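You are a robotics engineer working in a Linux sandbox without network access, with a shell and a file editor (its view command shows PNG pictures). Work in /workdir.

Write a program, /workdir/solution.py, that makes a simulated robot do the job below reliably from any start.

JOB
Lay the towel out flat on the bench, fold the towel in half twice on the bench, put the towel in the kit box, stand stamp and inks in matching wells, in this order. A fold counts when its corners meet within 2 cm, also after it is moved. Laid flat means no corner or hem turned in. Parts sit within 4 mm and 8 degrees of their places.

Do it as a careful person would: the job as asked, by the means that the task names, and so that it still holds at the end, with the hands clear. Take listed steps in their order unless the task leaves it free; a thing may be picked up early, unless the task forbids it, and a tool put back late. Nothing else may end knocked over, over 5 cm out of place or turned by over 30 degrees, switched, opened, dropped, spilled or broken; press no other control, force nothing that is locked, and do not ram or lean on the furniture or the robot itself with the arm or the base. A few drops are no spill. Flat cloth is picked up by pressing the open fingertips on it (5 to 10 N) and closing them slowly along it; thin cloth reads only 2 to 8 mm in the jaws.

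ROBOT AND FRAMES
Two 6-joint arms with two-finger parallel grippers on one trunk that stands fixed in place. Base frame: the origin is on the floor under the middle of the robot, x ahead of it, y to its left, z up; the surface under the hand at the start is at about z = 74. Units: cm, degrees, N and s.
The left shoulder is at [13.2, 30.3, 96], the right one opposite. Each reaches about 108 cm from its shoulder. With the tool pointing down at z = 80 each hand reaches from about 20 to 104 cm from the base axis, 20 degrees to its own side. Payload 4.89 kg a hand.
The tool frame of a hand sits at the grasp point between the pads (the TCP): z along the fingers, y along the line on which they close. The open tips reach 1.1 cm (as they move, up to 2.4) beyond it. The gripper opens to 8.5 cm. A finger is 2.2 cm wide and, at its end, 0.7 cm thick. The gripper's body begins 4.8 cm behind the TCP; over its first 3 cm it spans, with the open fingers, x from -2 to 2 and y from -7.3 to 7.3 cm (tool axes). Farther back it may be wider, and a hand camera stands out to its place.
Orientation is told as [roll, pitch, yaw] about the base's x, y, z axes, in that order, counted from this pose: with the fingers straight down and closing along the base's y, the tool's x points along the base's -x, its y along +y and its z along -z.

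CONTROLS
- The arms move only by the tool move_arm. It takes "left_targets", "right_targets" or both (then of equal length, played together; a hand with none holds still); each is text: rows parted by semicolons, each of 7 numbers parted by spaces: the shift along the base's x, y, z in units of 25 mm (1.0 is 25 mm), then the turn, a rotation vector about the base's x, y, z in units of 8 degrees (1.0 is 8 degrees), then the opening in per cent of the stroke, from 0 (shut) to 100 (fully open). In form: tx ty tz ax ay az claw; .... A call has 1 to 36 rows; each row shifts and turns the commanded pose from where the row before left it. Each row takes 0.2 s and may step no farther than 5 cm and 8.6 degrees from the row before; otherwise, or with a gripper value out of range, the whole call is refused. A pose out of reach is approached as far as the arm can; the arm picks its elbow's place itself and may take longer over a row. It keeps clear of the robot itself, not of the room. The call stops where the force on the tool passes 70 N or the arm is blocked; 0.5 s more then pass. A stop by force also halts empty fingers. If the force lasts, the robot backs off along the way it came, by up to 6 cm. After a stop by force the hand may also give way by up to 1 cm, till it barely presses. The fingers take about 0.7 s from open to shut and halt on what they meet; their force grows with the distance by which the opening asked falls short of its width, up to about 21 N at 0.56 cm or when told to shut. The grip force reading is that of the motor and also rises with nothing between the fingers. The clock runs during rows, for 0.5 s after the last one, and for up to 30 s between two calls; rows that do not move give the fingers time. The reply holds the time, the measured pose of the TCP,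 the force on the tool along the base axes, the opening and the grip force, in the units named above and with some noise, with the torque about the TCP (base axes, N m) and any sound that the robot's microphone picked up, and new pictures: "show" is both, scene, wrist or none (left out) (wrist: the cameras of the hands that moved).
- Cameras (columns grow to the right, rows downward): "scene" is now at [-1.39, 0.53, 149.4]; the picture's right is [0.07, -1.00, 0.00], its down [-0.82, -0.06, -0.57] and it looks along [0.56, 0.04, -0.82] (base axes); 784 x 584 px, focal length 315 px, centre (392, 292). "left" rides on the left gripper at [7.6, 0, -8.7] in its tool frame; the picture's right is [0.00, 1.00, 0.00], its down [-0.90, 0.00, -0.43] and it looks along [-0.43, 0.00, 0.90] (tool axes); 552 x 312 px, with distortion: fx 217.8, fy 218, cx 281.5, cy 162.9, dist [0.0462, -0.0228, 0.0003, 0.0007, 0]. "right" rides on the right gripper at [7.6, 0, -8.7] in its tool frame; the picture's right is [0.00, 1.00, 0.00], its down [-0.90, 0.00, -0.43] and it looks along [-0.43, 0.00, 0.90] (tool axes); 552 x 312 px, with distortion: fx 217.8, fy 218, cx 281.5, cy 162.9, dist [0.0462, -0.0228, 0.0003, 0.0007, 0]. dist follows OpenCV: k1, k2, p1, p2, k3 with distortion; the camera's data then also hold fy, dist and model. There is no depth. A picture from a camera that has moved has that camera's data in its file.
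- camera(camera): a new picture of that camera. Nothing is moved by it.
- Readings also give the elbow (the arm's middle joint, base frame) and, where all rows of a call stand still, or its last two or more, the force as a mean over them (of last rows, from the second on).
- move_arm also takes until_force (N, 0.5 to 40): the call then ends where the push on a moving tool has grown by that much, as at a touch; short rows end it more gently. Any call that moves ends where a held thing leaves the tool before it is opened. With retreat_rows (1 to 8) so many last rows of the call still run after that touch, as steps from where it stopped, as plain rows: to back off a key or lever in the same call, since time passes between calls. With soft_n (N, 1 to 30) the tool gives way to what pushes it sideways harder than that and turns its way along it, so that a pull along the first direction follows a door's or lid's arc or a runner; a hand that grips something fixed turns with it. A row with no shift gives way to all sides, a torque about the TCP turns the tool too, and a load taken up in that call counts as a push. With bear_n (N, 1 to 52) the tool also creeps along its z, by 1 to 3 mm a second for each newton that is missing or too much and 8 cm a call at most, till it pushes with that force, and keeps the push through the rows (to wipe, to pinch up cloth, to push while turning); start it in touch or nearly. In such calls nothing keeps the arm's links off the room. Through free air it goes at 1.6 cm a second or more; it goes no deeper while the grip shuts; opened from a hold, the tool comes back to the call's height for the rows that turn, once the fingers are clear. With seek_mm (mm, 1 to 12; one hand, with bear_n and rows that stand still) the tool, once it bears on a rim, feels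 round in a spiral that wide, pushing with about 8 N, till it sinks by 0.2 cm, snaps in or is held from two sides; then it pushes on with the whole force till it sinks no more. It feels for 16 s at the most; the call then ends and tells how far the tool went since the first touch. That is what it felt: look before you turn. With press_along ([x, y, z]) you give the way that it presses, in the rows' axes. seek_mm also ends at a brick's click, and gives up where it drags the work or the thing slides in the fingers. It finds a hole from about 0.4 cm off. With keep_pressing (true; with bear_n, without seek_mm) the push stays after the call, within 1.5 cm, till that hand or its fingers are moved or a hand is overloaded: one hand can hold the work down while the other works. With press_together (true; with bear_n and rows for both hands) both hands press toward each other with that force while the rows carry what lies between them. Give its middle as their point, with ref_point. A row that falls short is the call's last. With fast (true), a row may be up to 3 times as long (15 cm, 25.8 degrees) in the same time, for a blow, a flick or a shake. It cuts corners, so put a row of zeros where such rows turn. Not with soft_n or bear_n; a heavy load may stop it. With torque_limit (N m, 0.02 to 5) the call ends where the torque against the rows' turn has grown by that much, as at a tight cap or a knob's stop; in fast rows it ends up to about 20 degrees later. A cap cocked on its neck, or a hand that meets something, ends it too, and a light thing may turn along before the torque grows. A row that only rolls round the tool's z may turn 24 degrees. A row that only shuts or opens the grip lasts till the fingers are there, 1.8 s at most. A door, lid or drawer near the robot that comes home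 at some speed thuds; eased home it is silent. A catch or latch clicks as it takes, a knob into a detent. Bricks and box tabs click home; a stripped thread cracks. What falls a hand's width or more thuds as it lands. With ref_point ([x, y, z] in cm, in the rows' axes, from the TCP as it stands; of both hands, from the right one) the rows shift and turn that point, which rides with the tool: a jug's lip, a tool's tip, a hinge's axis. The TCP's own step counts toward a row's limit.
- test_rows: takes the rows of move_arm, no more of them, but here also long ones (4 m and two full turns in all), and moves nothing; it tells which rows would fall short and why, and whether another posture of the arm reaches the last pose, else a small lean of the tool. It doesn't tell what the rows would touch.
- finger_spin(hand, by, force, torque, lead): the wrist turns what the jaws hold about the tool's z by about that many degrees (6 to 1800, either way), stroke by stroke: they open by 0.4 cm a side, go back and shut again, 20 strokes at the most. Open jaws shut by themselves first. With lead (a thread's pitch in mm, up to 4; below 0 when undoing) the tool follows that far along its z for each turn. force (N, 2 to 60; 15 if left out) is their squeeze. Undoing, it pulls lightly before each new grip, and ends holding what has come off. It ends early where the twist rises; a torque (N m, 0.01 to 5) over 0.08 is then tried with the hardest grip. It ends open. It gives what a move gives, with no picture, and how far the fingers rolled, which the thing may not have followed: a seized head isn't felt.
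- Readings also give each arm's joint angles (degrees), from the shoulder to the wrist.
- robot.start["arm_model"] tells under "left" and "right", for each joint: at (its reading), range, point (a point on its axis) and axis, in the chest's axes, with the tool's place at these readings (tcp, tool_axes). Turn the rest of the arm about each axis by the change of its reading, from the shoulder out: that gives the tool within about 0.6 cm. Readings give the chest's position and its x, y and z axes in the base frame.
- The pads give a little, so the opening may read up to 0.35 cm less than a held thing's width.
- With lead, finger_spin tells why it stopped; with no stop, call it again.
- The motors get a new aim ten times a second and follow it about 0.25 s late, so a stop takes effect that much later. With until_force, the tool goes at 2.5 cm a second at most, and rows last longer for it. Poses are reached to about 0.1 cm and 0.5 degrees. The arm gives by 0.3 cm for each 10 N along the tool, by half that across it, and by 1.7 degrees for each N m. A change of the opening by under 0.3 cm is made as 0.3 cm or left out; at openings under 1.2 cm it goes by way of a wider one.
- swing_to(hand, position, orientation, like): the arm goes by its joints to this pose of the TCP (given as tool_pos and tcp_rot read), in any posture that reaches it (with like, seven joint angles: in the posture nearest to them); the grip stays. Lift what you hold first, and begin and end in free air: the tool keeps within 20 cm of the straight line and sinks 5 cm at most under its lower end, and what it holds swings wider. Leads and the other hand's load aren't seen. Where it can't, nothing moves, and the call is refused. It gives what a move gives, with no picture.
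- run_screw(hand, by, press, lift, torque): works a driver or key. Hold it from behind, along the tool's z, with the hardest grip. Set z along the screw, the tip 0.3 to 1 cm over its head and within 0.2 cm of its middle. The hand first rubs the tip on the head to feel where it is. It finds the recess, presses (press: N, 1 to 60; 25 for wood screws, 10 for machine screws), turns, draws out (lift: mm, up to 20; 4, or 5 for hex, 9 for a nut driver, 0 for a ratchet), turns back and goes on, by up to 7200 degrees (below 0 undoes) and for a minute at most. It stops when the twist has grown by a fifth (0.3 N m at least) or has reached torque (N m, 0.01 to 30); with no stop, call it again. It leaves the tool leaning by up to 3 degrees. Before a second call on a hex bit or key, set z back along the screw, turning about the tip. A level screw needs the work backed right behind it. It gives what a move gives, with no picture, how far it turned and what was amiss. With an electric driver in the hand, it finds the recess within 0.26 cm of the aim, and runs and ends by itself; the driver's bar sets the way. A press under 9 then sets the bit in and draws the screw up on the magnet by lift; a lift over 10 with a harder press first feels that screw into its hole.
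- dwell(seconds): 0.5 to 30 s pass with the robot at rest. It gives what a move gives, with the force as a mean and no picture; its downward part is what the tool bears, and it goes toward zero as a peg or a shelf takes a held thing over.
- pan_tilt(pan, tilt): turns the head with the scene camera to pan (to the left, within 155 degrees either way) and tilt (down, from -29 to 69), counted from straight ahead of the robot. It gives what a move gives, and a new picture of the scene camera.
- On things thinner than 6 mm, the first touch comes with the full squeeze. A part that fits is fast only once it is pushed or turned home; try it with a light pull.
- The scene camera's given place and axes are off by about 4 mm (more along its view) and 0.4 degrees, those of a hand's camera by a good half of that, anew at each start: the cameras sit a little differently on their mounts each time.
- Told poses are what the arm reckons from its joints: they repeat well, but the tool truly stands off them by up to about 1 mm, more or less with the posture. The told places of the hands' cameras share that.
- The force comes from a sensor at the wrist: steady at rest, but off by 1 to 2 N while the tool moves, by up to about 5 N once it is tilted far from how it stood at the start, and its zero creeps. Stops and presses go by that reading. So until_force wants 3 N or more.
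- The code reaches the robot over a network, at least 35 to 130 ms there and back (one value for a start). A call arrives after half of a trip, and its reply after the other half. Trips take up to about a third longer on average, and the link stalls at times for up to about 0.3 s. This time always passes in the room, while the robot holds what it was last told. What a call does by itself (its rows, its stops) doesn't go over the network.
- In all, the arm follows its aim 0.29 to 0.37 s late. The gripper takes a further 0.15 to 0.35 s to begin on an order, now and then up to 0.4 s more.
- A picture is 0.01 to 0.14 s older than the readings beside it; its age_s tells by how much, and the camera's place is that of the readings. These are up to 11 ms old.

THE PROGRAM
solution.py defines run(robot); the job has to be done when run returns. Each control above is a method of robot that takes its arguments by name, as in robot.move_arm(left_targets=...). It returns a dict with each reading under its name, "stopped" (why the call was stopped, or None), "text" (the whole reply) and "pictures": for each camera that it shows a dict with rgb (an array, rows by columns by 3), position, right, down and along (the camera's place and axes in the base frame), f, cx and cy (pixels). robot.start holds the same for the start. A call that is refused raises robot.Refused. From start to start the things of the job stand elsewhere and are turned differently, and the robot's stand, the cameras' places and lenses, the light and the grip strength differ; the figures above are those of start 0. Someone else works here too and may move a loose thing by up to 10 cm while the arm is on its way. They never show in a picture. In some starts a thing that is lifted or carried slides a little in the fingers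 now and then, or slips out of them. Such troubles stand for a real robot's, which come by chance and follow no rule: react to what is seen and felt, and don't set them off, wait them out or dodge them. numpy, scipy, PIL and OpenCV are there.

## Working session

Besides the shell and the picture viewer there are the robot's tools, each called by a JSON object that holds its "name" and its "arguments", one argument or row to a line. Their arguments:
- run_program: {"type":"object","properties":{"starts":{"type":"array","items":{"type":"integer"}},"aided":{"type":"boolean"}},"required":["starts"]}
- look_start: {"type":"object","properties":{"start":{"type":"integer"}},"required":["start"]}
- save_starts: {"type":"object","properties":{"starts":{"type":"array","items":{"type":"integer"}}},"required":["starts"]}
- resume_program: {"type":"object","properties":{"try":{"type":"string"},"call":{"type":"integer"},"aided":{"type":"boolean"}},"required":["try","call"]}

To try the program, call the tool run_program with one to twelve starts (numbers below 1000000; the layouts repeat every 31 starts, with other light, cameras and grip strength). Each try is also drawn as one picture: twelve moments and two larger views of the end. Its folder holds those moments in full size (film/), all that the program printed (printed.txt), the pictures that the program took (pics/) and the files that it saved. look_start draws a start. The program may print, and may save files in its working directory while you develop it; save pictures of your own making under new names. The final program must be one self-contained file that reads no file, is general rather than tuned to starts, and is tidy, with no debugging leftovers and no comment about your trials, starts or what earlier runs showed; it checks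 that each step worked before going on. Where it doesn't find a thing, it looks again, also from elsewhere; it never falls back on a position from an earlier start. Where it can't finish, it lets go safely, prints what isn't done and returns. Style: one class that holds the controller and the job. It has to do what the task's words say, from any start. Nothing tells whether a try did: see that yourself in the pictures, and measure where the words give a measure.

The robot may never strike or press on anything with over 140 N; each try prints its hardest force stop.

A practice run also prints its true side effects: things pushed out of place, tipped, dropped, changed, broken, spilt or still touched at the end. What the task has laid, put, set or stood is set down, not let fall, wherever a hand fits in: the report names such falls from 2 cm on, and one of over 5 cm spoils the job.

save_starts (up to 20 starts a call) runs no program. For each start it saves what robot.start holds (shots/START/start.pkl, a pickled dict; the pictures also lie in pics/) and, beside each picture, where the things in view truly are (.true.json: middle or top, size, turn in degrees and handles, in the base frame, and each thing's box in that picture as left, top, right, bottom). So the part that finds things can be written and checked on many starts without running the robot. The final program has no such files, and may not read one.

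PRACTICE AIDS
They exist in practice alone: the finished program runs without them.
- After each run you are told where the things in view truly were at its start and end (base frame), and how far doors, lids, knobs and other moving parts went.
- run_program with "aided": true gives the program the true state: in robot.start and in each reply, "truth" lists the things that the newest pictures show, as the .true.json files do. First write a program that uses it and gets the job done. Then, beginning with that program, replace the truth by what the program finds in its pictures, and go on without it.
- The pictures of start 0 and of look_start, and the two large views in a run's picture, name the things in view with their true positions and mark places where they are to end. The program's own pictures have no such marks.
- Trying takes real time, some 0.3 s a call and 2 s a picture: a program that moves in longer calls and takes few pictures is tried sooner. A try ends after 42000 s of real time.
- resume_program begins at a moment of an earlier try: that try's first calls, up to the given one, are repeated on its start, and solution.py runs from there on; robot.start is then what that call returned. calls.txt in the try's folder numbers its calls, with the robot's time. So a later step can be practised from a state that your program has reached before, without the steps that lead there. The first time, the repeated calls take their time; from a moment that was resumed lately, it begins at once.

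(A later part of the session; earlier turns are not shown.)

```bash
cd /workdir; cat src/50_towel_hold.py
```

```text
    # ------------------------------------------------------------------ handling cloth

    def plan_grips(self, tips, bite=BITES[0], held=None):
        """The best way to pinch a tip with each of these hands, beside those `held`; or None."""
        options = {hand: list(self.grips_on(hand, tip, bite)) for hand, tip in tips.items()}
        options.update({hand: [grip] for hand, grip in (held or {}).items()})
        return self.cheapest(options, bite + 0.8)

    def grips_on(self, hand, tip, bite):
        """The ways to pinch a tip that leave the wrist free to turn it as far as planned.

        One finger stands on the cloth and the other sweeps the tip toward it.
        """
        now, hem = self.pose(hand)[3], tip.hem
        for swing in (0, 15, -15, 30, -30, 42, -42):
            out = self.toward(self.heading(tip.out) + swing)
            across, turns, slant = self.leftward(out), np.zeros(2), 0.0
            if hem:
                slant = np.clip(np.degrees(np.arcsin(SIDE[hand] * out @ hem.left)), 0, 60)
                turns += hem.turn + self.wrap(self.heading(hem.out) - self.heading(out))
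                turns[1] += hem.way * SIDE[hand] * slant
            inset = 2.2 * np.sin(np.radians(swing)) * min(abs(swing) / 45, 1)
            middle = tip.point + inset * across - (bite - 0.8) / 2 * out
            for pose in self.stances(hand, middle, out, 2.0, bite + 0.8):
                twist = abs(self.posture(hand, pose).twist + turns).max()
                if twist < WRIST_RANGE:
                    cost = (abs(swing) / 30 + (np.hypot(*pose[4:6]) / 30) ** 2 + twist / 600
                            + abs(pose[3] - now) / 900)
                    yield SimpleNamespace(pose=pose, out=out, bite=bite, cost=cost, tip=tip, slant=slant,
                                          hung_yaw=pose[3] + turns[0], last_yaw=pose[3] + turns[1])

    def was_laid(self, tip):
        return any(self.gap(tip.point, place) < 6.5 for place in self.laid)

    def stances(self, hand, middle, out, roll, opening):
        """The poses that set both fingertips on the bench round a point, one further `out`."""
        feet = middle + np.outer((-1, 0, 1), (opening / 2 + 0.4) * out)
        if self.footing(feet) < 1.7:
            return
        across = self.leftward(out)
        across *= np.sign(across @ (middle - self.arms[hand].base[:2]))
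        for yaw in self.heading(out) + np.array([-90, 90]):
            lean = 0
            while lean < MAX_LEAN:
                heel = min(lean / 12, 1.0) * across
                pose = self.at(middle + heel, BENCH_Z, yaw, lean * across - roll * out)
                easy = self.comfortable(hand, self.shifted(pose, z=BENCH_Z + 2))
                if easy and self.headroom(pose, opening) > 0.5:
                    yield self.unwound(hand, pose)
                lean += 10 if easy or not lean else 2

    def close_up(self, grips):
        """For each hand, a closer look at the tip that it is about to pinch."""
        poses = {hand: self.viewpoint(hand, grip.tip.point - grip.tip.out, 22, [grip.pose[3]])
                 for hand, grip in grips.items()}
        self.travel(poses, over=BENCH_Z + 8, opening=STROKE)
        return {hand: self.same_tip(self.silhouette([self.picture(hand)], grip.tip.point, 13, 0.07),
                                    grip.tip) for hand, grip in grips.items()}

    def same_tip(self, shape, tip, within=4.0):
        """A tip seen before, moved to where a closer view shows it."""
        tips = [other for other in (self.tips_of(shape) if shape else [])
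                if self.gap(other.point, tip.point) < within and other.out @ tip.out > 0.2]
        if not tips:
            raise RuntimeError("the towel is not where it was")
        same = min(tips, key=lambda other: other.blunt + self.gap(other.point, tip.point) / 3)
        return self.changed(tip, point=same.point, out=tip.out if same.out @ tip.out > 0.85 else same.out)

    def pinch(self, grips, thickness=0.0):
        """Press the open fingertips on the cloth and shut them, the inner one staying in place."""
        self.touch_down({hand: grip.pose for hand, grip in grips.items()},
                        {hand: grip.bite + 0.8 for hand, grip in grips.items()})
        force, rows = (10, 10) if thickness else (8, 7)
        self.stroke({hand: grip.out for hand, grip in grips.items()}, 0.0, force, (4, rows, 3),
                    thickness)
        self.lift(grips, 1.5, step=1.0)

    def touch_down(self, poses, openings):
        """Bring the hands over these poses and lower each until its fingertips rest there."""
        self.opening.update(openings)
        self.travel({hand: self.shifted(pose, z=BENCH_Z + 2.8) for hand, pose in poses.items()},
                    over=BENCH_Z + 9)
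        for hand, pose in poses.items():
            self.move({hand: [self.shifted(pose, z=BENCH_Z - 1.2)]}, step=0.4, ease=1, until_force=3.5)

    def stroke(self, ways, opening, force, timing, thickness=0.0):
        """Bear on the cloth and move the jaws, one finger staying put and one going its way.

        `timing` counts the rows before, during and after the jaws' motion.
        """
        before, during, after = timing
        rows = {}
        for hand, way in ways.items():
            widths = np.linspace(self.opening[hand], opening, during + 1)
            widths = np.pad(widths, (before, after), "edge")
            shifts = widths / 2 - 0.005 * (-1) ** np.arange(len(widths))
            sinking = self.shortening(np.maximum(widths, widths[0]))
            changes = np.column_stack([np.outer(shifts, way), -sinking, 0 * widths,
                                       -np.outer(self.roll_over(thickness, widths), way)])
            rows[hand] = self.rows_along(hand, self.pose(hand) + changes - changes[0])
            rows[hand][:, 6] = 100 * widths[1:] / STROKE
            self.opening[hand] = opening
        self.send(rows, bear_n=force)

    @staticmethod
    def roll_over(step, opening):
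        """The roll that sets the outer fingertip lower than the inner one by this step."""
        return np.minimum(np.degrees(step / (opening + 0.7)), 16 * abs(step))

    @staticmethod
    def shortening(opening):
        """How far the fingertips draw back as the jaws open."""
        return 1.3 * (np.maximum(opening, 0) / STROKE) ** 2.5

    def lift(self, hands, by, **options):
        return self.move({hand: [self.raised(self.pose(hand), by)] for hand in hands}, **options)

    def stance(self, hand, middle, out, opening, roll=0.0):
        """The most upright stance that leaves the wrist free to turn both ways; or None."""
        now = self.pose(hand)[3]
        poses = [pose for pose in self.stances(hand, middle, out, roll, opening)
                 if abs(self.posture(hand, pose).twist) < 125]
        return min(poses, key=lambda pose: np.hypot(*pose[4:6]) + abs(pose[3] - now) / 30,
                   default=None)

    def holding(self):
        return [hand for hand in HANDS if self.opening[hand] == 0 and self.width(hand) > 0.06]

    def carry(self, paths, **options):
        """A move with cloth in the hands, which must still be there afterwards."""
        self.go(paths, **options)
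        if set(paths) - set(self.holding()):
            raise RuntimeError("the towel slipped from a hand")

    def laying_pose(self, hand, point, z, yaw, out):
        """A pose for setting an edge down with the fingers sloping along the cloth."""
        other = OTHER[hand]
        beside = self.parked(other)
        if other in self.holding():
            beside = self.shifted(self.risen(other, z), point - self.pose(hand)[:2], z)
        for slope in (35, 28, 20, 10, 0):
            pose = self.leaned(hand, self.at(point, z, yaw, -slope * out))
            if (not self.posture(hand, pose).cramped
                    and not self.overhang(hand, self.shifted(pose, 2.5 * out))
                    and self.room_between({hand: pose, other: beside}) > ARM_GAP
                    and min(self.headroom(self.shifted(pose, by), 1.6) for by in (0, 2 * out)) > 0.7):
                break
        return pose

    def release(self, outs, draw=3.5):
        """Open the hands and draw them out from under the cloth."""
        self.set_jaws(outs, 1.6)
        poses = {hand: self.pose(hand) for hand in outs}
        self.move({hand: [self.shifted(pose, (draw - 1) * outs[hand], pose[2] + 0.5),
                          self.shifted(pose, draw * outs[hand], pose[2] + 3),
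                          self.at(pose[:2] + draw * outs[hand], BENCH_Z + 8, pose[3])]
                   for hand, pose in poses.items()}, step=2.5)
        self.shake_off(outs)

    def release_corners(self, hem):
        """Let go of two laid corners; one whose tip is doubled under is left standing."""
        outs = {hand: self.toward(self.pose(hand)[3] + 90) for hand in HANDS}
        outs = {hand: hem.way * np.sign(out @ self.site.ahead) * out for hand, out in outs.items()}
        self.laid = [self.pose(hand)[:2] + 2 * outs[hand] for hand in HANDS]
        tucked = [hand for hand in HANDS if self.width(hand) > DOUBLED and hem.way == hem.side]
        if tucked:
            self.move({hand: [self.at(self.pose(hand)[:2] + 0.7 * outs[hand], BENCH_Z + 0.5,
                                      self.pose(hand)[3])] for hand in tucked})
        self.release({hand: out * (hand not in tucked) for hand, out in outs.items()})

    def shake_off(self, hands):
        """Open wide before rising, so that no cloth stays draped on a finger."""
        self.set_jaws(hands, STROKE)
        self.lift(hands, 5)

    def put_down(self):
        """Lower whatever cloth is held onto a free part of the bench and take the hands away."""
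        hands = self.holding()
        if len(hands) == 2 and self.pose("right")[2] > BENCH_Z + 20:
            self.set_jaws([hands.pop()], STROKE)
        paths = {hand: [self.shifted(self.pose(hand), z=BENCH_Z + 3)] for hand in hands}
        if len(hands) == 1 and self.pose(hands[0])[2] > BENCH_Z + 20:
            pose, points = self.pose(hands[0]), self.bench.grid.points[..., :2]
            cost = np.linalg.norm(points - pose[:2], axis=2)
            cost += 9 * np.maximum(14 - np.minimum(self.bench.clear, self.bench.inside), 0)
            for hand in {"left", *hands}:
                cost += 9 * np.maximum(np.linalg.norm(points - self.arms[hand].base[:2], axis=2) - 90, 0)
            above = self.at(points.reshape(-1, 2)[cost.argmin()], BENCH_Z + 50, pose[3])
            paths = {hands[0]: [above, self.shifted(above, z=BENCH_Z + 4)]}
            self.towel_near = above[:2]
            self.make_way(hands[0], paths[hands[0]])
        if hands:
            self.move(paths, step=3.0, ease=6)
        self.set_jaws(HANDS, 3.0)
        self.move({hand: [self.risen(hand, BENCH_Z + 8)] for hand in HANDS})
        self.shake_off(HANDS)

    # ------------------------------------------------------------------ laying the towel flat

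    def lay_flat(self):
        """Work on the towel until its outline is the whole rectangle, and give that outline.

        What is folded on top is scooped outward; what is tucked under comes on top when the
        towel is turned over.
        """
        areas, tolerance = [], 1.1
        for _ in range(30):
            try:
                shape = self.find_towel()
                if self.lies_open(shape):
                    shape, flat = self.smooth_out(shape, tolerance)
                    if flat:
                        return shape
                    tolerance = min(tolerance + 0.1, 1.4)
                areas.append(shape.area)
                stuck = len(areas) > 4 and max(areas[-4:]) < 1.03 * max(areas[:-4])
                grips = None if stuck and shape.area < 0.9 * TOWEL_AREA else self.best_pair(shape)
                if grips:
                    self.spread(grips)
                else:
                    areas = []
                    self.draw_out(shape)
            except RuntimeError:
                self.put_down()
        raise RuntimeError("the towel would not lie flat")

    def lies_open(self, shape):
        sides, corners = self.misfit(shape, TOWEL_SHORT, TOWEL_LONG)
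        return sides < 2.3 and corners < 4.2

    def draw_out(self, shape):
        """Take the likeliest corner in the left hand and trail the towel out from it."""
        def cost(grip):
            return (grip.tip.angle / 30 + 0.3 * grip.cost + 2 * self.misses_at(grip.tip)
                    - self.gap(grip.tip.point, shape.centre) / 8)

        grips = [grip for tip in self.tips_of(shape) if self.clearance(tip.point) > 1.5
                 for grip in self.grips_on("left", tip, BITES[0])]
        if grips:
            self.take({"left": min(grips, key=cost)}, (3.4, 4.2, 5.4))
            self.trail()
        else:
            self.fetch(shape)

    def fetch(self, shape):
        """Take the towel by its middle and set it down where its corners can be got at."""
        grips = [self.edge_grip(hand, shape.centre + 3 * out, out, 6.0, 0.0)
                 for hand in HANDS for out in self.toward(np.arange(0, 180, 30)).T]
        grip = min(filter(None, grips), key=lambda grip: np.hypot(*grip.pose[4:6]), default=None)
        if grip is None:
            raise RuntimeError("the towel is out of reach")
        self.pinch({grip.hand: grip})
        self.lift([grip.hand], 45, step=3.0)
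        self.put_down()

    def misses_at(self, tip):
        return sum(self.gap(tip.point, point) < 3 for point in self.misses)

    def take(self, grips, bites=BITES):
        """Look closely and pinch, again where a hand gets no firm hold.  Gives the grips made."""
        held = {}
        for bite in bites:
            self.misses += [grip.tip.point for hand, grip in grips.items() if hand not in held]
            tips = self.close_up({hand: grip for hand, grip in grips.items() if hand not in held})
            grips = self.plan_grips(tips, bite, held)
            if grips is None:
                break
            self.pinch({hand: grips[hand] for hand in tips})
            held = {hand: grip for hand, grip in grips.items() if self.width(hand) > FIRM}
            if len(held) == len(grips):
                self.misses = []
                return grips
            self.release({hand: grip.out for hand, grip in grips.items() if hand not in held})
        raise RuntimeError("a corner could not be pinched")

    def trail(self):
        """Let the towel hang from the left hand, then lay it in a line toward the right one."""
        def merit(line):
            spans = {hand: np.linalg.norm(line - arm.base[:2], axis=1)
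                     for hand, arm in self.arms.items()}
            room = np.minimum(self.clearance(line), self.on_bench(line) + 1) - TRAIL_WIDTHS
            return 0.25 * self.gap(line[0], line[-1]) + min(
                2, room.min(), 90 - spans["left"][0], 95 - spans["left"][-1], 95 - spans["right"][-1])

        heads = [self.on_site(ahead, left) for ahead in (-9, -4, 1, 6) for left in (-29, -25, -21)]
        ways = [length * self.toward(self.site.angle + turn)
                for turn in (90, 80, 100, 70, 110, 60, 50) for length in (57, 52, 46)]
        tail, *_, head = max((np.linspace(head + way, head, len(TRAIL_WIDTHS))
                              for way in ways for head in heads), key=merit)
        start = self.pose("left")
        yaw = start[3] + np.clip(self.wrap(self.heading(head - tail) + 90 - start[3], 180), -60, 60)
        yaw = np.clip(yaw, -130, 110)
        high = BENCH_Z + TOWEL_DIAGONAL + 8
        rise = [self.shifted(start, z=high), self.at(tail, high, yaw), self.at(tail, high - 8, yaw)]
        self.make_way("left", rise + [self.at(head, BENCH_Z + 1.5, yaw)])
        self.carry({"left": rise}, step=4.0, ease=6)
        self.carry({"left": [self.at(head, BENCH_Z + 1.5, yaw)]}, step=3.0, ease=5)
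        self.release({"left": self.unit(head - tail)})
        self.towel_near, self.laid = self.site.centre, [head]

    def plan_pair(self, tips, way):
        """Grips on the two ends of what may be a hem, to lay it near or far; or None."""
        left = self.unit(tips["left"].point - tips["right"].point)
        ahead = -self.leftward(left)
        side = FAR if (tips["left"].out + tips["right"].out) @ ahead > 0 else NEAR
        hem = SimpleNamespace(left=left, out=side * ahead, side=side, way=way,
                              turn=self.wrap(self.heading(self.site.left) - self.heading(left)))
        return self.plan_grips({hand: self.changed(tip, hem=hem) for hand, tip in tips.items()})

    def doubt(self, shape, first, second):
        """How unlikely two tips are to be the ends of a long hem or, less useful, of a diagonal."""
        span, share = self.gap(first.point, second.point), shape.area / TOWEL_AREA
        beside = (shape.outline - first.point) @ self.leftward(self.unit(second.point - first.point))
        as_hem = (max(TOWEL_LONG - 4 - span, 3 * (span - TOWEL_LONG - 0.5), 0) / 4
                  + max(min(beside.max(), -beside.min()) - 3, 0) / (16 if share > 0.5 else 6)
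                  + 1.6 * (0.7 - self.runs_with_weave(shape, first.point, second.point))
                  + 2 * (share < 0.33))
        as_diagonal = 1.7 + 2 * (share > 0.5) + max(TOWEL_DIAGONAL - 7 - span, 0) / 4
        return min(as_hem, as_diagonal) + sum(0.8 * tip.blunt + 0.2 * self.misses_at(tip)
                                              for tip in (first, second))

    def best_pair(self, shape):
        """Grips on the two most promising tips, and rather not on those that were just laid."""
        options, wide_open = [], shape.area > 0.65 * TOWEL_AREA
        for ends in combinations([tip for tip in self.tips_of(shape) if tip.angle < 147], 2):
            first, second = (tip.point for tip in ends)
            if (self.gap(first, second) > TOWEL_SHORT + 3
                    or wide_open and abs((first - second) @ self.site.left) > TOWEL_SHORT - 2):
                nearness = (shape.centre - (first + second) / 2) @ self.site.ahead
                doubt = self.doubt(shape, *ends) + wide_open * nearness / 20
                doubt += 1.5 * all(map(self.was_laid, ends))
                options.append((doubt, ends))
        best, least = None, 4.5
        for doubt, ends in sorted(options, key=lambda option: option[0]):
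            for left, right in permutations(ends):
                if doubt > least or self.unit(left.point - right.point) @ self.site.left < -0.2:
                    continue
                grips = self.plan_pair({"left": left, "right": right}, NEAR)
                if grips:
                    cost = doubt + 0.1 * sum(grip.cost for grip in grips.values())
                    if cost < least:
                        best, least = grips, cost
        return best

    def tauten(self, most, shares):
        """Draw the hands apart until the cloth pulls.  Gives the span at which it is just taut."""
        across = (self.pose("left") - self.pose("right"))[:2]
        extra = most * self.unit(across) - across
        self.move({hand: [self.shifted(self.pose(hand), SIDE[hand] * share * extra)]
                   for hand, share in shares.items()},
                  step=0.4 * max(shares.values()) ** 1.5, ease=1, until_force=3)
        return self.gap(*map(self.pose, HANDS)) - 1.2

    def spread(self, grips):
        """Hang the towel from two corners, pull it taut, and lay it on the site."""
        grips = self.take(grips)
        hem, starts = grips["left"].tip.hem, {hand: self.pose(hand) for hand in HANDS}
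        span = self.gap(*starts.values()) - 1.5

        def abreast(ahead, z, span, aside=0.0):
            return {hand: self.at(self.on_site(ahead, aside + SIDE[hand] * span / 2), BENCH_Z + z,
                                  grips[hand].hung_yaw) for hand in HANDS}

        hung = abreast(0, TOWEL_SHORT + 4, span, min(span - TOWEL_LONG + 5, 0) / 2)
        self.carry({hand: self.arc(starts[hand], hung[hand], ((0.2, 20), (1, TOWEL_SHORT + 4)))
                    for hand in HANDS}, step=3.5, ease=6)
        span = self.tauten(TOWEL_DIAGONAL, {"left": 1.0, "right": 0.0})
        if self.holding() == ["left"] or (span < TOWEL_SHORT and len(self.holding()) == 2):
            self.set_jaws(["right"], STROKE)
            self.trail()
            return
        drop = TOWEL_SHORT - 2.2 if span < TOWEL_LONG else TOWEL_AREA / TOWEL_DIAGONAL
        hung = abreast(PAD_SHORT + 6.5, drop + 4.3, span - 0.8)
        self.carry({hand: [hung[hand]] for hand in HANDS}, step=3.0, ease=5)
        sweep = [abreast(PAD_SHORT + ahead, drop + z, span - 0.4) for ahead, z in SWEEP]
        self.play({hand: [np.append(poses[hand][:3], self.pose(hand)[3:]) for poses in sweep]
                   for hand in HANDS}, [1] * len(SWEEP), fast=True)
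        paths = {}
        for hand, grip in grips.items():
            places = [self.on_site(PAD_SHORT - drop, SIDE[hand] * half)
                      for half in np.arange(span / 2, 12, -0.5)]
            out = -self.toward(self.site.angle - SIDE[hand] * grip.slant)
            place = next((place for place in places if self.elbow_room(place + 3 * out) > 2.6), places[-1])
            last = self.laying_pose(hand, place, BENCH_Z + 1.0, grip.last_yaw, out)
            paths[hand] = self.arc(self.pose(hand), last, ((0.89, 3.0), (1, 1.0)))
        self.carry(paths, step=2.5, ease=3)
        self.release_corners(hem)
        self.towel_near = self.site.centre
```

```bash
cd /workdir; cat src/40_towel_see.py; cat dev/x.py dev/harness.py dev/gaps.py; cat tmp/two.py
```

```text
    # ------------------------------------------------------------------ seeing the towel

    def cloth_layers(self, picture):
        """The picture repainted in three layers: what is not wood, what surely is, and the stripes."""
        rgb = cv2.GaussianBlur(picture.rgb, (0, 0), 0.9)
        warmth = self.warmth(rgb)
        calm = cv2.GaussianBlur(warmth, (0, 0), 1.0)
        wood = ndimage.binary_erosion(calm > WOOD_WARMTH - 0.11)
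        seeds = np.int32(wood + 2 * ndimage.binary_erosion(calm < WOOD_WARMTH - 0.28))
        relief = np.dstack([100 + 350 * warmth, 120 * np.log(rgb[..., 2] + 30) - 430, 0 * warmth])
        labels = cv2.watershed(np.uint8(np.clip(relief, 0, 255)), seeds)[1:-1, 1:-1]
        cloth = np.pad((labels == 2) + 0.5 * (labels < 0), 1, mode="edge")
        layers = np.float32(np.dstack([cloth, wood, np.log(picture.rgb[..., 0] + 10)]))
        return self.changed(picture, rgb=layers)

    def silhouette(self, pictures, near, half, cell):
        """The towel's outline from above, and where it runs out of sight; None if it isn't seen."""
        grid = self.grid_around(near, half, cell, BENCH_Z + 0.25)
        inside = self.on_bench(grid.points)
        cloth, weights, weave = 0.0, 0.0, 0.0
        for picture in pictures:
            layers, valid = self.sample(self.cloth_layers(picture), grid.points)
            top = np.uint8(inside > 3.5)
            wood = cv2.findNonZero(np.uint8(valid & (layers[..., 1] > 0.5) & (inside > -4)))
            if wood is not None:
                cv2.fillConvexPoly(top, cv2.convexHull(wood), 1)
            ray = grid.points - picture.position
            weight = valid * ray[..., 2] ** 4 / (ray ** 2).sum(axis=2) ** 4
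            cloth += weight * layers[..., 0] * top
            weights += weight
            weave += weight * self.weave_of(layers, cell)
        mask = ndimage.binary_fill_holes(self.largest(self.tidied(cloth > 0.5 * weights, 1, 1)))
        area = mask.sum() * cell ** 2
        if area < 0.7 * half:
            return None
        contour = max(cv2.findContours(np.uint8(mask), cv2.RETR_EXTERNAL, cv2.CHAIN_APPROX_NONE)[0],
                      key=len)[:, 0, ::-1]
        outline = self.evened(grid.origin + cell * contour)
        unseen = np.pad(weights[1:-1, 1:-1] == 0, 1, constant_values=True)
        unseen = np.float32(ndimage.binary_dilation(unseen, iterations=4))
        return SimpleNamespace(outline=outline, cut=self.read(grid, unseen, outline) > 0, area=area,
                               centre=grid.points[mask][:, :2].mean(axis=0), grid=grid,
                               pictures=pictures,
                               weave=ndimage.gaussian_filter(weave, 1.5 / cell))

    def weave_of(self, layers, cell):
        """Which way the stripes run, as complex numbers whose phase is four times their angle."""
        slope = np.dstack(np.gradient(cv2.GaussianBlur(layers[..., 2], (0, 0), 0.2 / cell))) @ [1, 1j]
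        within = cv2.erode(np.uint8(layers[..., 0] > 0.5), self.disc(round(0.9 / cell)))
        return within * abs(slope) * np.exp(4j * np.angle(slope))

    def runs_with_weave(self, shape, start, end):
        """Near 1 if the stripes beside a line follow it all the way, as by an uncovered hem."""
        line, aside = np.linspace(start, end, 24)[3:-3], self.leftward(self.unit(end - start))
        weave = self.read(shape.grid, shape.weave, [line + 2.5 * aside, line - 2.5 * aside])
        agreement = weave * np.exp(-4j * np.radians(self.heading(end - start)))
        return float((agreement.real / (abs(weave) + 0.03 * abs(weave).max() + 1e-30)).mean(axis=1).max())

    @staticmethod
    def evened(contour):
        """A closed contour, smoothed, running anticlockwise in even steps."""
        if cv2.contourArea(np.float32(contour), oriented=True) < 0:
            contour = contour[::-1]
        contour = ndimage.gaussian_filter1d(contour, 1.0, axis=0, mode="wrap")
        contour = np.vstack([contour, contour[0]])
        way = np.concatenate([[0], np.cumsum(np.linalg.norm(np.diff(contour, axis=0), axis=1))])
        steps = np.arange(0, way[-1], OUTLINE_STEP)
        return np.column_stack([np.interp(steps, way, column) for column in contour.T])

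    def tips_of(self, shape):
        """The points of an outline, each with its outward way and how like a corner it is."""
        def arms(length):
            count = round(length / OUTLINE_STEP)
            return (self.unit(np.roll(shape.outline, sign * count, axis=0) - shape.outline)
                    for sign in (1, -1))

        def angles(length):
            back, on = arms(length)
            return np.degrees(np.arctan2(*back.T[::-1]) - np.arctan2(*on.T[::-1])) % 360

        angle = (angles(1.4) + angles(3.0)) / 2
        out = self.unit(np.subtract(*arms(3.0)) @ [[0, 1], [-1, 0]])
        span = round(5 / OUTLINE_STEP)
        peaks = ((angle == ndimage.minimum_filter1d(angle, span, mode="wrap")) & (angle < 160)
                 & ~ndimage.maximum_filter1d(shape.cut, span, mode="wrap"))
        return [SimpleNamespace(point=shape.outline[i], out=out[i], angle=angle[i], hem=None,
                                blunt=np.clip((0.6 * angle[i] + 0.4 * wide - 100) / 25, 0, 3))
                for i, wide in zip(np.flatnonzero(peaks), angles(8.0)[peaks])]

    def look_at(self, target, distance, yaws=(-90, 0, 90)):
        """A picture of a place on the bench, by the left hand unless that is far from it."""
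        spans = {hand: self.gap(target, self.arms[hand].base) for hand in HANDS}
        hand = "left" if 30 < spans["left"] < max(85, spans["right"] + 8) else "right"
        self.travel({hand: self.viewpoint(hand, target, distance, yaws)}, opening=STROKE)
        return self.picture(hand)

    def find_towel(self, distance=52):
        """The whole outline of the towel, from as many pictures as that takes."""
        near = self.towel_near
        for _ in range(2):
            pictures, target = [], near + [0.0, (distance - 36) / 2]
            for _ in range(4):
                pictures.append(self.look_at(target, distance))
                shape = self.silhouette(pictures, near, 55, 0.15)
                if shape is None or shape.cut.sum() < 4:
                    break
                hidden = shape.outline[shape.cut]
                worst = max(hidden, key=lambda p: min(self.gap(p, one.position) for one in pictures))
                target = 0.7 * worst + 0.3 * shape.centre
            if shape is not None:
                self.towel_near = shape.centre
                return shape
            near = self.map_room().towel
        raise RuntimeError("the towel was not found")

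    def overhead(self, hand, point, height):
        """The pose whose camera stands straight above a point, or as nearly as the arm allows."""
        outward = self.unit(point - self.arms[hand].base[:2])
        for strain in range(50):
            pose = self.at(point, 0.0, self.site.angle - 90 * SIDE[hand], 3 * min(strain, 12) * outward)
            pose[:3] = np.append(point - max(strain - 12, 0) * outward, BENCH_Z + height)
            pose[:3] -= self.turn_of(pose).apply(CAMERA_MOUNT)
            if self.posture(hand, pose).spare > 1.2:
                break
        return pose

    def scan(self, shape):
        """An outline seen anew from above its corners, where raised cloth can't hide a gap."""
        pictures, hands_at = [], self.pose("left")[:2] + self.pose("right")[:2]
        for pair in sorted(self.corners_of(shape).values(),
                           key=lambda pair: self.gap(pair["left"].point + pair["right"].point, hands_at)):
            self.travel({hand: self.overhead(hand, corner.point + corner.aside, 25)
                         for hand, corner in pair.items()}, opening=STROKE)
            pictures += map(self.picture, HANDS)
        seen = self.silhouette(pictures, shape.centre, 40, 0.1)
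        if seen and not seen.cut.any():
            return seen
        shape = self.find_towel()
        return self.silhouette(pictures + shape.pictures, shape.centre, 40, 0.1) or shape

    def box_round(self, shape):
        """The rectangle along an outline's sides, anticlockwise from far left, and its flaws."""
        outline = shape.outline
        rough = self.evened_corners(cv2.boxPoints(cv2.minAreaRect(np.float32(outline))))
        sides = []
        for start, end in zip(rough, np.roll(rough, -1, axis=0)):
            along = self.unit(end - start)
            way, depth = ((outline - start) @ np.column_stack([along, self.leftward(along)])).T
            own = outline[(way > 3) & (way < self.gap(start, end) - 3) & (depth < depth.max() / 2)]
            if len(own) < 10:
                return None
            sides.append(cv2.fitLine(np.float32(own), cv2.DIST_HUBER, 0.2, 0.01, 0.01).reshape(2, 2))
        corners = np.array([self.crossing(sides[i - 1], sides[i]) for i in range(4)])
        far_left = (corners - shape.centre) @ (self.site.ahead + 0.6 * self.site.left)
        corners = np.roll(corners, -far_left.argmax(), axis=0)
        strays = [cv2.pointPolygonTest(np.float32(corners), tuple(point), True) for point in outline]
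        return SimpleNamespace(
            corners=corners, sides=np.linalg.norm(np.roll(corners, -1, axis=0) - corners, axis=1),
            missing=np.array([np.linalg.norm(outline - corner, axis=1).min() for corner in corners]),
            stray=np.abs(strays).max())

    @staticmethod
    def evened_corners(corners):
        return corners if cv2.contourArea(corners, oriented=True) > 0 else corners[::-1]

    @staticmethod
    def crossing(first, second):
        """Where two lines, each a direction and a point, meet."""
        way = np.linalg.lstsq(np.column_stack([first[0], -second[0]]), second[1] - first[1],
                              rcond=None)[0]
        return np.array(first[1] + way[0] * first[0], float)

    def corners_of(self, shape):
        """The corners of the rectangle round an outline, as tips by side and by hand."""
        box, corners = self.box_round(shape), {NEAR: {}, FAR: {}}
        if box is None:
            raise RuntimeError("the towel has lost its shape")
        for rank, (side, hand) in enumerate(((FAR, "left"), (NEAR, "left"),
                                             (NEAR, "right"), (FAR, "right"))):
            before, point, after = box.corners[(rank + np.arange(-1, 2)) % 4]
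            aside, ahead = self.unit(point - np.roll([before, after], rank, axis=0))
            corners[side][hand] = SimpleNamespace(point=point, aside=aside, ahead=ahead,
                                                  out=self.unit(aside + ahead), hem=None,
                                                  size=box.missing[rank])
        return corners

    def misfit(self, shape, deep, wide):
        """How far an outline is from a rectangle of this size on the site: in sides, in corners."""
        box = self.box_round(shape)
        if box is None:
            return np.inf, np.inf
        return abs(box.sides - [deep, wide, deep, wide]).max(), max(box.stray, box.missing.max())


@guarded
def run(j):
    j.survey(); log('>> @site',j.site.centre,j.site.angle); k0=int(j.box.centre[0]/5+j.box.centre[1]/5)
    for k in range(5):
        j.phase=''; shape=j.lay_flat(); j.wing=(6.5,4.5)[(k+k0)%2]; log('>> FLAT',j.n,round(j.state['time']),'side',j.held_side(shape),'wing',j.wing)
        try:
            j.phase='f1'; hems=j.fold_lengthwise(shape); j.scan(j.find_towel())
            j.phase='f2'; h=j.fold_crosswise(hems,3)
            j.phase='bx'; j.box_towel(h,4); log('>> BOXED',j.n,round(j.state['time']))
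        except RuntimeError as e:
            log('>> ERR',j.n,str(e)[:100]); j.phase=''; j.put_down()
        j.laid=[]; j.phase=''
        try:
            shape=j.find_towel()
            if shape.area<.6*TOWEL_AREA: j.fetch(shape)
        except RuntimeError: j.put_down()
class Late(Exception): pass
_ft=Dev.find_towel
def _limited(self,*a):
    if self.state['time']>(1050 if self.phase else 800): raise Late()
    return _ft(self,*a)
Dev.find_towel=_limited
Dev.limit=1100
def _carry(j,paths,**k):
    KitJob.carry(j,paths,**k)
    if j.phase=='bx': j.picture('scene'); gaps(j,'bx.mv')
Dev.carry=_carry

import builtins, pickle, time, sys, traceback
np.set_printoptions(precision=1, suppress=True, linewidth=200)
def log(*a):
    with open('log.txt','a') as f: builtins.print(*a,file=f)
def r1(v): return np.round(np.asarray(v,float),1).tolist()
class Dev(KitJob):
    def __init__(self, robot):
        super().__init__(robot); self.n=0; self.truth={}; self.t0=time.time(); self.note(robot.start,'start')
    def note(self,r,control):
        for t in r.get('truth') or []: self.truth[t['name']+('_top' if 'top' in t else '')]=t
        with open('states.pkl','ab') as f: pickle.dump((self.n,control,{k:v for k,v in self.state.items() if k not in('pictures','truth')},dict(self.truth),dict(self.mount_error)),f)
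    limit=1000
    def call(self, control, **kw):
        if self.state['time']-self.robot.start['time']>self.limit: raise TimeoutError('late')
        names=[f.name for f in traceback.extract_stack()[:-1] if f.name not in('call','send','move','go','run','<module>','<dictcomp>','<listcomp>','picture','wrapper') and hasattr(self,f.name)]
        try: r=super().call(control,**kw)
        except self.robot.Refused as e:
            log('REFUSED',control,'/'.join(names),str(e)[:200]); raise
        self.n+=1; self.note(r,control); s=self.state
        hands=[h for h in HANDS if h+'_targets' in kw]
        log(f"{self.n} t{s['time']:.0f} r{time.time()-self.t0:.0f}",'/'.join(names[-3:]),kw.get('camera',''),*[f"{h[0]}{r1(self.pose(h))} F{r1(s[h+'_force'])} w{s[h+'_grip_width']}".replace(', ',',') for h in hands],(r.get('stopped') or '')[:90] if hands else '')
        if 'seek_mm' in kw: log('   ',[l for l in r['text'].split('\n') if 'touch' in l or 'felt' in l or 'drag' in l])
        if getattr(self,'watch',None) and hands: t=self.truth[self.watch]; log('      ',t['centre'],t['yaw'],t['tilt'],self.truth['kit box']['centre'],self.truth['kit box']['yaw'],np.round(self.pose('right'),2).tolist(),s['right_torque'])
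        return r
    def tw(self,tag=''):
        t=self.truth.get('towel')
        if t: log('   TOWEL',tag,str(t['own_corners']).replace(', ',','),t['lies_open'],t['top_z'])
    def keep(self,name,obj):
        pickle.dump(obj,open(name+'.pkl','wb'))
def guarded(f):
    def run(robot):
        j=Dev(robot)
        try: f(j)
        except Exception: log(traceback.format_exc()); print('EXC',traceback.format_exc().split(chr(10))[-2][-90:])
    return run
def traced(name):
    f=getattr(KitJob,name)
    def wrapper(self,*a,**k):
        self.keep('ctx%03d'%self.n,{x:v for x,v in vars(self).items() if x in('bench','box','parts','site','towel_near','mount_error','done','laid','wood_seen')}) if name in('find_towel',) else None
        n0=self.n
        try: r=f(self,*a,**k)
        except RuntimeError as e: log('>>',name,'FAILED at',self.n,str(e)[:90]); raise
        if name in('find_towel','scan'):
            b=self.box_round(r); t=self.truth.get('towel',{})
            if b and t and r.area>1400:
                K=np.array(t['own_corners']); W=self.unit(np.roll(b.corners,-1,0)-b.corners); o=[]
                for i,c in enumerate(b.corners):
                    k=K[np.linalg.norm(K[:,:2]-c,axis=1).argmin()]; o.append(r1([(k[:2]-c)@W[i],-(k[:2]-c)@W[i-1],k[2]-74.1,b.missing[i]]))
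                log('>> CORN',name,self.n,str(o).replace(' ',''))
            log('>> SEEN',self.n,'area',round(r.area/16.27),'true',t.get('lies_open'),*([b.sides,b.missing,round(b.stray,1)] if b else []),'Z',*([np.array(t['own_corners'])[:,2]-74.1,np.linalg.norm(np.diff(np.array(t['own_corners']+t['own_corners'][:1])[:,:2],axis=0),axis=1)] if t else []))
            self.draw(r,f'v{self.n:03d}')
        elif name=='pinch':
            K=np.array(self.truth['towel']['own_corners']) if 'towel' in self.truth else np.zeros((1,3)); out=[]
            for h,g in a[0].items():
                d=K-self.pose(h)[:3]; i=np.linalg.norm(d,axis=1).argmin()
                out+=[h[0],'w',self.width(h),'c%d'%i,np.array([d[i,:2]@g.out,d[i,:2]@self.leftward(g.out),d[i,2]]),'lean',round(np.hypot(*g.pose[4:6])),'sl',round(getattr(g,'slant',0)),'sw',round(self.wrap(self.heading(g.out)-self.heading(getattr(g,'tip',g).out)))]
            log('>> pinch',self.n,*out)
        elif name in('release','put_down'): self.tw()
        if name=='scoop_at': log('>> SCOOP',n0,self.n,*[f"{h[0]} {r1(f.point)} {round(self.heading(f.out))} {f.size:.1f}".replace(', ',',') for h,f in a[1].items()],'passes',a[3])
        if name=='spread': log('>> spread',self.n,'side',a[0]['left'].tip.hem.side,'way',a[0]['left'].tip.hem.way)
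        if name=='tauten': log('>> span',round(r,1))
        if name in('trail','put_down','slide'): log('>>',name,'done',self.n)
        return r
    setattr(Dev,name,wrapper)
for name in('find_towel','pinch','release','spread','draw_out','trail','put_down','slide','scoop_at','scan','tauten'): traced(name)
def _sil(self,pictures,*a):
    self.last=pictures; return KitJob.silhouette(self,pictures,*a)
def _draw(self,shape,name):
    g=self.grid_around(shape.centre,36,0.2,74.25); W=0; I=0
    for p in self.last:
        rgb,v=self.sample(p,g.points); ray=g.points-p.position; w=(v*(ray[...,2]**2/(ray**2).sum(2))**16)[...,None]; W=W+w; I=I+w*rgb
    im=np.clip(I/(W+1e-30),0,255).astype(np.uint8)[::-1,::-1,::-1].copy()
    px=lambda p:tuple(int(round(v)) for v in (len(im)-1-(np.asarray(p)[:2]-g.origin)/g.cell)[::-1])
    for p,c in zip(shape.outline[::4],shape.cut[::4]): cv2.circle(im,px(p),0,(0,0,255) if c else (0,255,0))
    for t in self.tips_of(shape):
        if t.angle<140: cv2.putText(im,str(round(t.angle)),px(t.point+3*t.out+[-1,2]),0,.35,(0,0,160))
    for i,c in enumerate(self.truth.get('towel',{}).get('own_corners',[])): cv2.circle(im,px(c),3,(255,0,255))
    cv2.putText(im,name,(3,12),0,.45,(0,0,0)); cv2.imwrite(name+'.png',im)
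Dev.silhouette=_sil; Dev.draw=_draw
def resumed(f):
    """for resume_program: finds the earlier try by its start state and restores the job's memory"""
    def run(robot):
        import zlib,base64
        saved=pickle.loads(zlib.decompress(base64.b64decode(SAVED)))
        key=min(saved,key=lambda k:abs(saved[k][0]['time']-robot.start['time'])*0.05+np.linalg.norm(np.subtract(saved[k][0]['left_tool_pos'],robot.start['left_tool_pos']))+np.linalg.norm(np.subtract(saved[k][0]['right_tool_pos'],robot.start['right_tool_pos'])))
        st,ctx=saved[key]
        robot.start.setdefault('arm_model',st['arm_model'])
        for k,v in st.items(): robot.start.setdefault(k,v)
        j=Dev(robot); vars(j).update(ctx); j.key=key; log('>> resumed',key)
        j.bench.grid=j.grid(ROOM,0.5,BENCH_Z); j.bench.inside=np.minimum(np.float32(j.bench.inside),j.bench.grid.points[...,0]-20); j.bench.clear=np.float32(j.bench.clear)
        for h in HANDS:
            if j.width(h)<1: j.opening[h]=0.0
        try: f(j)
        except Exception: log(traceback.format_exc()); print('EXC',traceback.format_exc().split(chr(10))[-2][-90:])
    return run
def gaps(j,tag):
    if 'towel' not in j.truth: return
    K=np.array(j.truth['towel']['own_corners']); d=lambda a,b:round(float(np.linalg.norm(K[a]-K[b])),1)
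    A=np.array([[*j.site.ahead,0],[*j.site.left,0],[0,0,1]]); low=K[:,2].argmin()
    log('>> GAP',tag,j.n,'03/12',d(0,3),d(1,2),*(['01/23',d(0,1),d(2,3),'02/13',d(0,2),d(1,3),str(r1((K-[*K[low,:2],74.1])@A.T)).replace(' ','')] if d(0,1)<25 else [r1(A@(K[0]-K[3])),r1(A@(K[1]-K[2]))]),'top',round(j.truth['towel']['top_z']-74,1))
def after(name,tag,look=False):
    f=getattr(Dev,name)
    def wrapper(self,*a,**k):
        if self.phase and name=='release':
            for h in a[0]: self.call('camera',camera=h)
            gaps(self,self.phase+'.hold'); log('>> w',*[(h[0],self.width(h),0) for h in a[0]])
        r=f(self,*a,**k)
        if self.phase:
            if look:
                for h in a[0]: self.call('camera',camera=h)
            gaps(self,self.phase+'.'+tag)
            if name=='find_towel':
                b=self.box_round(r); log('>> BOX',self.n,b.sides,b.missing,round(b.stray,1))
            if name=='pinch': log('>> w',*[(h[0],self.width(h),float(g.bite),round(np.hypot(*g.pose[4:6]))) for h,g in a[0].items()])
        return r
    setattr(Dev,name,wrapper)
Dev.phase=''
after('release','rel',False); after('find_towel','see'); after('pinch','pin',True)
after('scoop_at','br',True)
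import sys; sys.path.insert(0,'dev')
from off import *
def plans(j,centre,angle,hems=FAR,bite=4.4,wh=2.6,wc=2.6):
    ahead,left=j.toward(angle),j.toward(angle+90); res=[]
    for e,hh in product((1,-1),HANDS):
        out=e*left
        picks={}
        for h in HANDS:
            s=hems if h==hh else -hems
            p=centre+out*TOWEL_LONG/2+s*ahead*(PAD_SHORT/2-(wh if h==hh else wc)); mid=p-(bite-.8)/2*out
            picks[h]=[]
            if j.footing(mid+np.outer((-1,0,1),(bite/2+.8)*out))<1.7: continue
            for yaw,lean in product(j.heading(out)+np.array([-90,90]),range(-40,41,10)):
                pose=j.unwound(h,j.at(mid,BENCH_Z,yaw,lean*ahead))
                if j.comfortable(h,j.raised(pose,2)) and j.headroom(pose,bite+.8)>.5: picks[h].append((pose,p-bite*out,lean,j.body(h,pose,bite+.8)))
        ok=[(a,b) for a,b in product(*picks.values()) if j.apart(a[3],b[3])>2.5]
        if not ok: res.append(f'e{e}{hh[0]}:-'); continue
        best=None
        for drag in (0,8,16,22):
            for a,b in ok:
                opts={}
                for h,g in zip(HANDS,(a,b)):
                    opts[h]=[]
                    for slope,lean in product((50,40,30,15),range(-40,41,20)):
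                        pose=j.at(g[1]-(TOWEL_LONG-2*bite-drag)*out,BENCH_Z+1.8,g[0][3],lean*ahead+slope*out)
                        way=j.unit(pose[:2]-j.arms[h].base[:2])
                        key=(h,e,hh,drag,round(pose[3]),slope,lean)
                        if key not in C: C[key]=SimpleNamespace(pose=pose,cost=(50-slope)*(1 if h==hh else .3)+abs(lean)/2,s=(slope,lean)) if pose[4:6]@way<42 and j.comfortable(h,pose) and abs(j.unwound(h,pose)[3]-pose[3])<1 and j.headroom(pose,1.6)>.5 else None
                        if C[key]: opts[h].append(C[key])
                c=j.cheapest(opts,1.6)
                if c:
                    cost=drag+sum(o.cost for o in c.values())+(abs(a[2])+abs(b[2]))/2
                    if best is None or cost<best[0]: best=(cost,drag,[(round(g[0][3]),g[2]) for g in(a,b)],[o.s for o in c.values()])
        res.append(f'e{e}{hh[0]}:'+(str(best).replace(' ','') if best else 'nolay'))
    return res
for s in map(int,sys.argv[1:]):
    j=job(s); C={}
    print(s,*plans(j,j.on_site(-15+8.6,0),j.site.angle),flush=True)
```

```bash
cd /workdir; sed -n '/def mark_obstacles/,$p' src/30_survey.py | head -120; grep -n "def " src/30_survey.py src/20_see.py
```

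```text
    def mark_obstacles(self):
        """Add to the map how far each cell is from the box, the tray and other things."""
        points = self.bench.grid.points[..., :2]
        taken = self.bench.clutter | (self.depth_in_box(points) > 0)
        pots = np.array(list(self.parts.values()))
        axes = np.linalg.svd(pots - pots.mean(axis=0))[2].T
        taken |= ((points @ axes > (pots @ axes).min(axis=0) - [2.8, 3.5])
                  & (points @ axes < (pots @ axes).max(axis=0) + [2.8, 3.5])).all(axis=2)
        self.bench.clear = self.bench.grid.cell * (ndimage.distance_transform_edt(~taken)
                                                   - ndimage.distance_transform_edt(taken))

    def clearance(self, points):
        return self.read(self.bench.grid, self.bench.clear, points)

    def on_bench(self, points):
        return self.read(self.bench.grid, self.bench.inside, points)

    def elbow_room(self, points):
        """How far a point on the bench is from other things, or from slipping off its edge."""
        return np.minimum(self.clearance(points), self.on_bench(points) + 1.2)

    def footing(self, points):
        """The least room round these points, if they are all on the bench or all in the bay."""
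        return max(self.elbow_room(points).min(), self.depth_in_bay(points).min())

    def choose_site(self):
        """The free part of the bench where both hands get at the spread towel best."""
        centres = self.bench.grid.points[::2, ::2, :2].reshape(-1, 2)
        centres = centres[np.minimum(self.clearance(centres), self.on_bench(centres)) > 16]
        if not len(centres):
            raise RuntimeError("there is no room to spread the towel")
        best = None
        for angle in range(-45, 46, 5):
            ahead, left = self.toward(angle), self.toward(angle + 90)
            outline = centres[:, None] + RIM * [TOWEL_LONG, TOWEL_SHORT] @ [left, ahead]
            margins = [self.clearance(outline).min(axis=1) - 1.5,
                       self.on_bench(outline).min(axis=1) - 3.5,
                       self.bench.depth - (outline @ self.bench.back).max(axis=1) - 7.0]
            for hand in HANDS:
                side = centres + SIDE[hand] * (TOWEL_LONG / 2 - 1) * left
                near, far = (side + way * (TOWEL_SHORT / 2 - 1) * ahead for way in (-1, 1))
                x, y = (near - self.arms[hand].base[:2]).T
                margins += [self.clearance(near) - 4.0, 31 + 29 * SIDE[hand] * np.arctan2(y, x)]
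                margins += [0.6 * (103.0 - np.linalg.norm(corner - self.arms[hand].base[:2], axis=1))
                            for corner in (near, far)]
            score = -np.exp(-0.6 * np.array(margins)).sum(axis=0) - 1e-4 * abs(angle)
            if best is None or score.max() > best.score:
                best = SimpleNamespace(score=score.max(), centre=centres[score.argmax()],
                                       ahead=ahead, left=left, angle=float(angle))
        return best

    def on_site(self, ahead, left):
        return self.site.centre + ahead * self.site.ahead + left * self.site.left

src/30_survey.py:3:    def survey(self):
src/30_survey.py:10:    def map_room(self):
src/30_survey.py:28:    def map_bench(self, pictures):
src/30_survey.py:53:    def edges_of(self, grid, wooden):
src/30_survey.py:61:        def crowding(angle):
src/30_survey.py:75:    def round_things(self, picture, grid, ink, radius, hollow):
src/30_survey.py:91:    def box_in(self, picture, near):
src/30_survey.py:113:    def views_over(self, near):
src/30_survey.py:120:    def find_kit(self, near):
src/30_survey.py:134:    def find_box(self):
src/30_survey.py:143:    def depth_in_box(self, points):
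src/30_survey.py:147:    def depth_in_bay(self, points):
src/30_survey.py:151:    def mark_obstacles(self):
src/30_survey.py:162:    def clearance(self, points):
src/30_survey.py:165:    def on_bench(self, points):
src/30_survey.py:168:    def elbow_room(self, points):
src/30_survey.py:172:    def footing(self, points):
src/30_survey.py:176:    def choose_site(self):
src/30_survey.py:202:    def on_site(self, ahead, left):
src/20_see.py:3:    def picture(self, camera):
src/20_see.py:6:    def prepared(self, camera, raw):
src/20_see.py:30:    def balanced(self, rgb, earlier):
src/20_see.py:47:    def own_fingers(self, hand):
src/20_see.py:59:    def project(picture, points):
src/20_see.py:71:    def sample(self, picture, points):
src/20_see.py:78:    def grid(bounds, cell, z):
src/20_see.py:84:    def grid_around(self, point, half, cell, z):
src/20_see.py:89:    def read(grid, layer, points):
src/20_see.py:96:    def warmth(rgb):
src/20_see.py:101:    def ink_strength(rgb, ink):
src/20_see.py:110:    def disc(radius):
src/20_see.py:113:    def tidied(self, mask, opened, closed=0):
src/20_see.py:118:    def largest(mask, weight=None):
src/20_see.py:125:    def fingertip_pixels(self, picture):
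src/20_see.py:141:    def calibrate(self, hand, pictures):
src/20_see.py:153:    def viewpoint(self, hand, target, distance, yaws):
```

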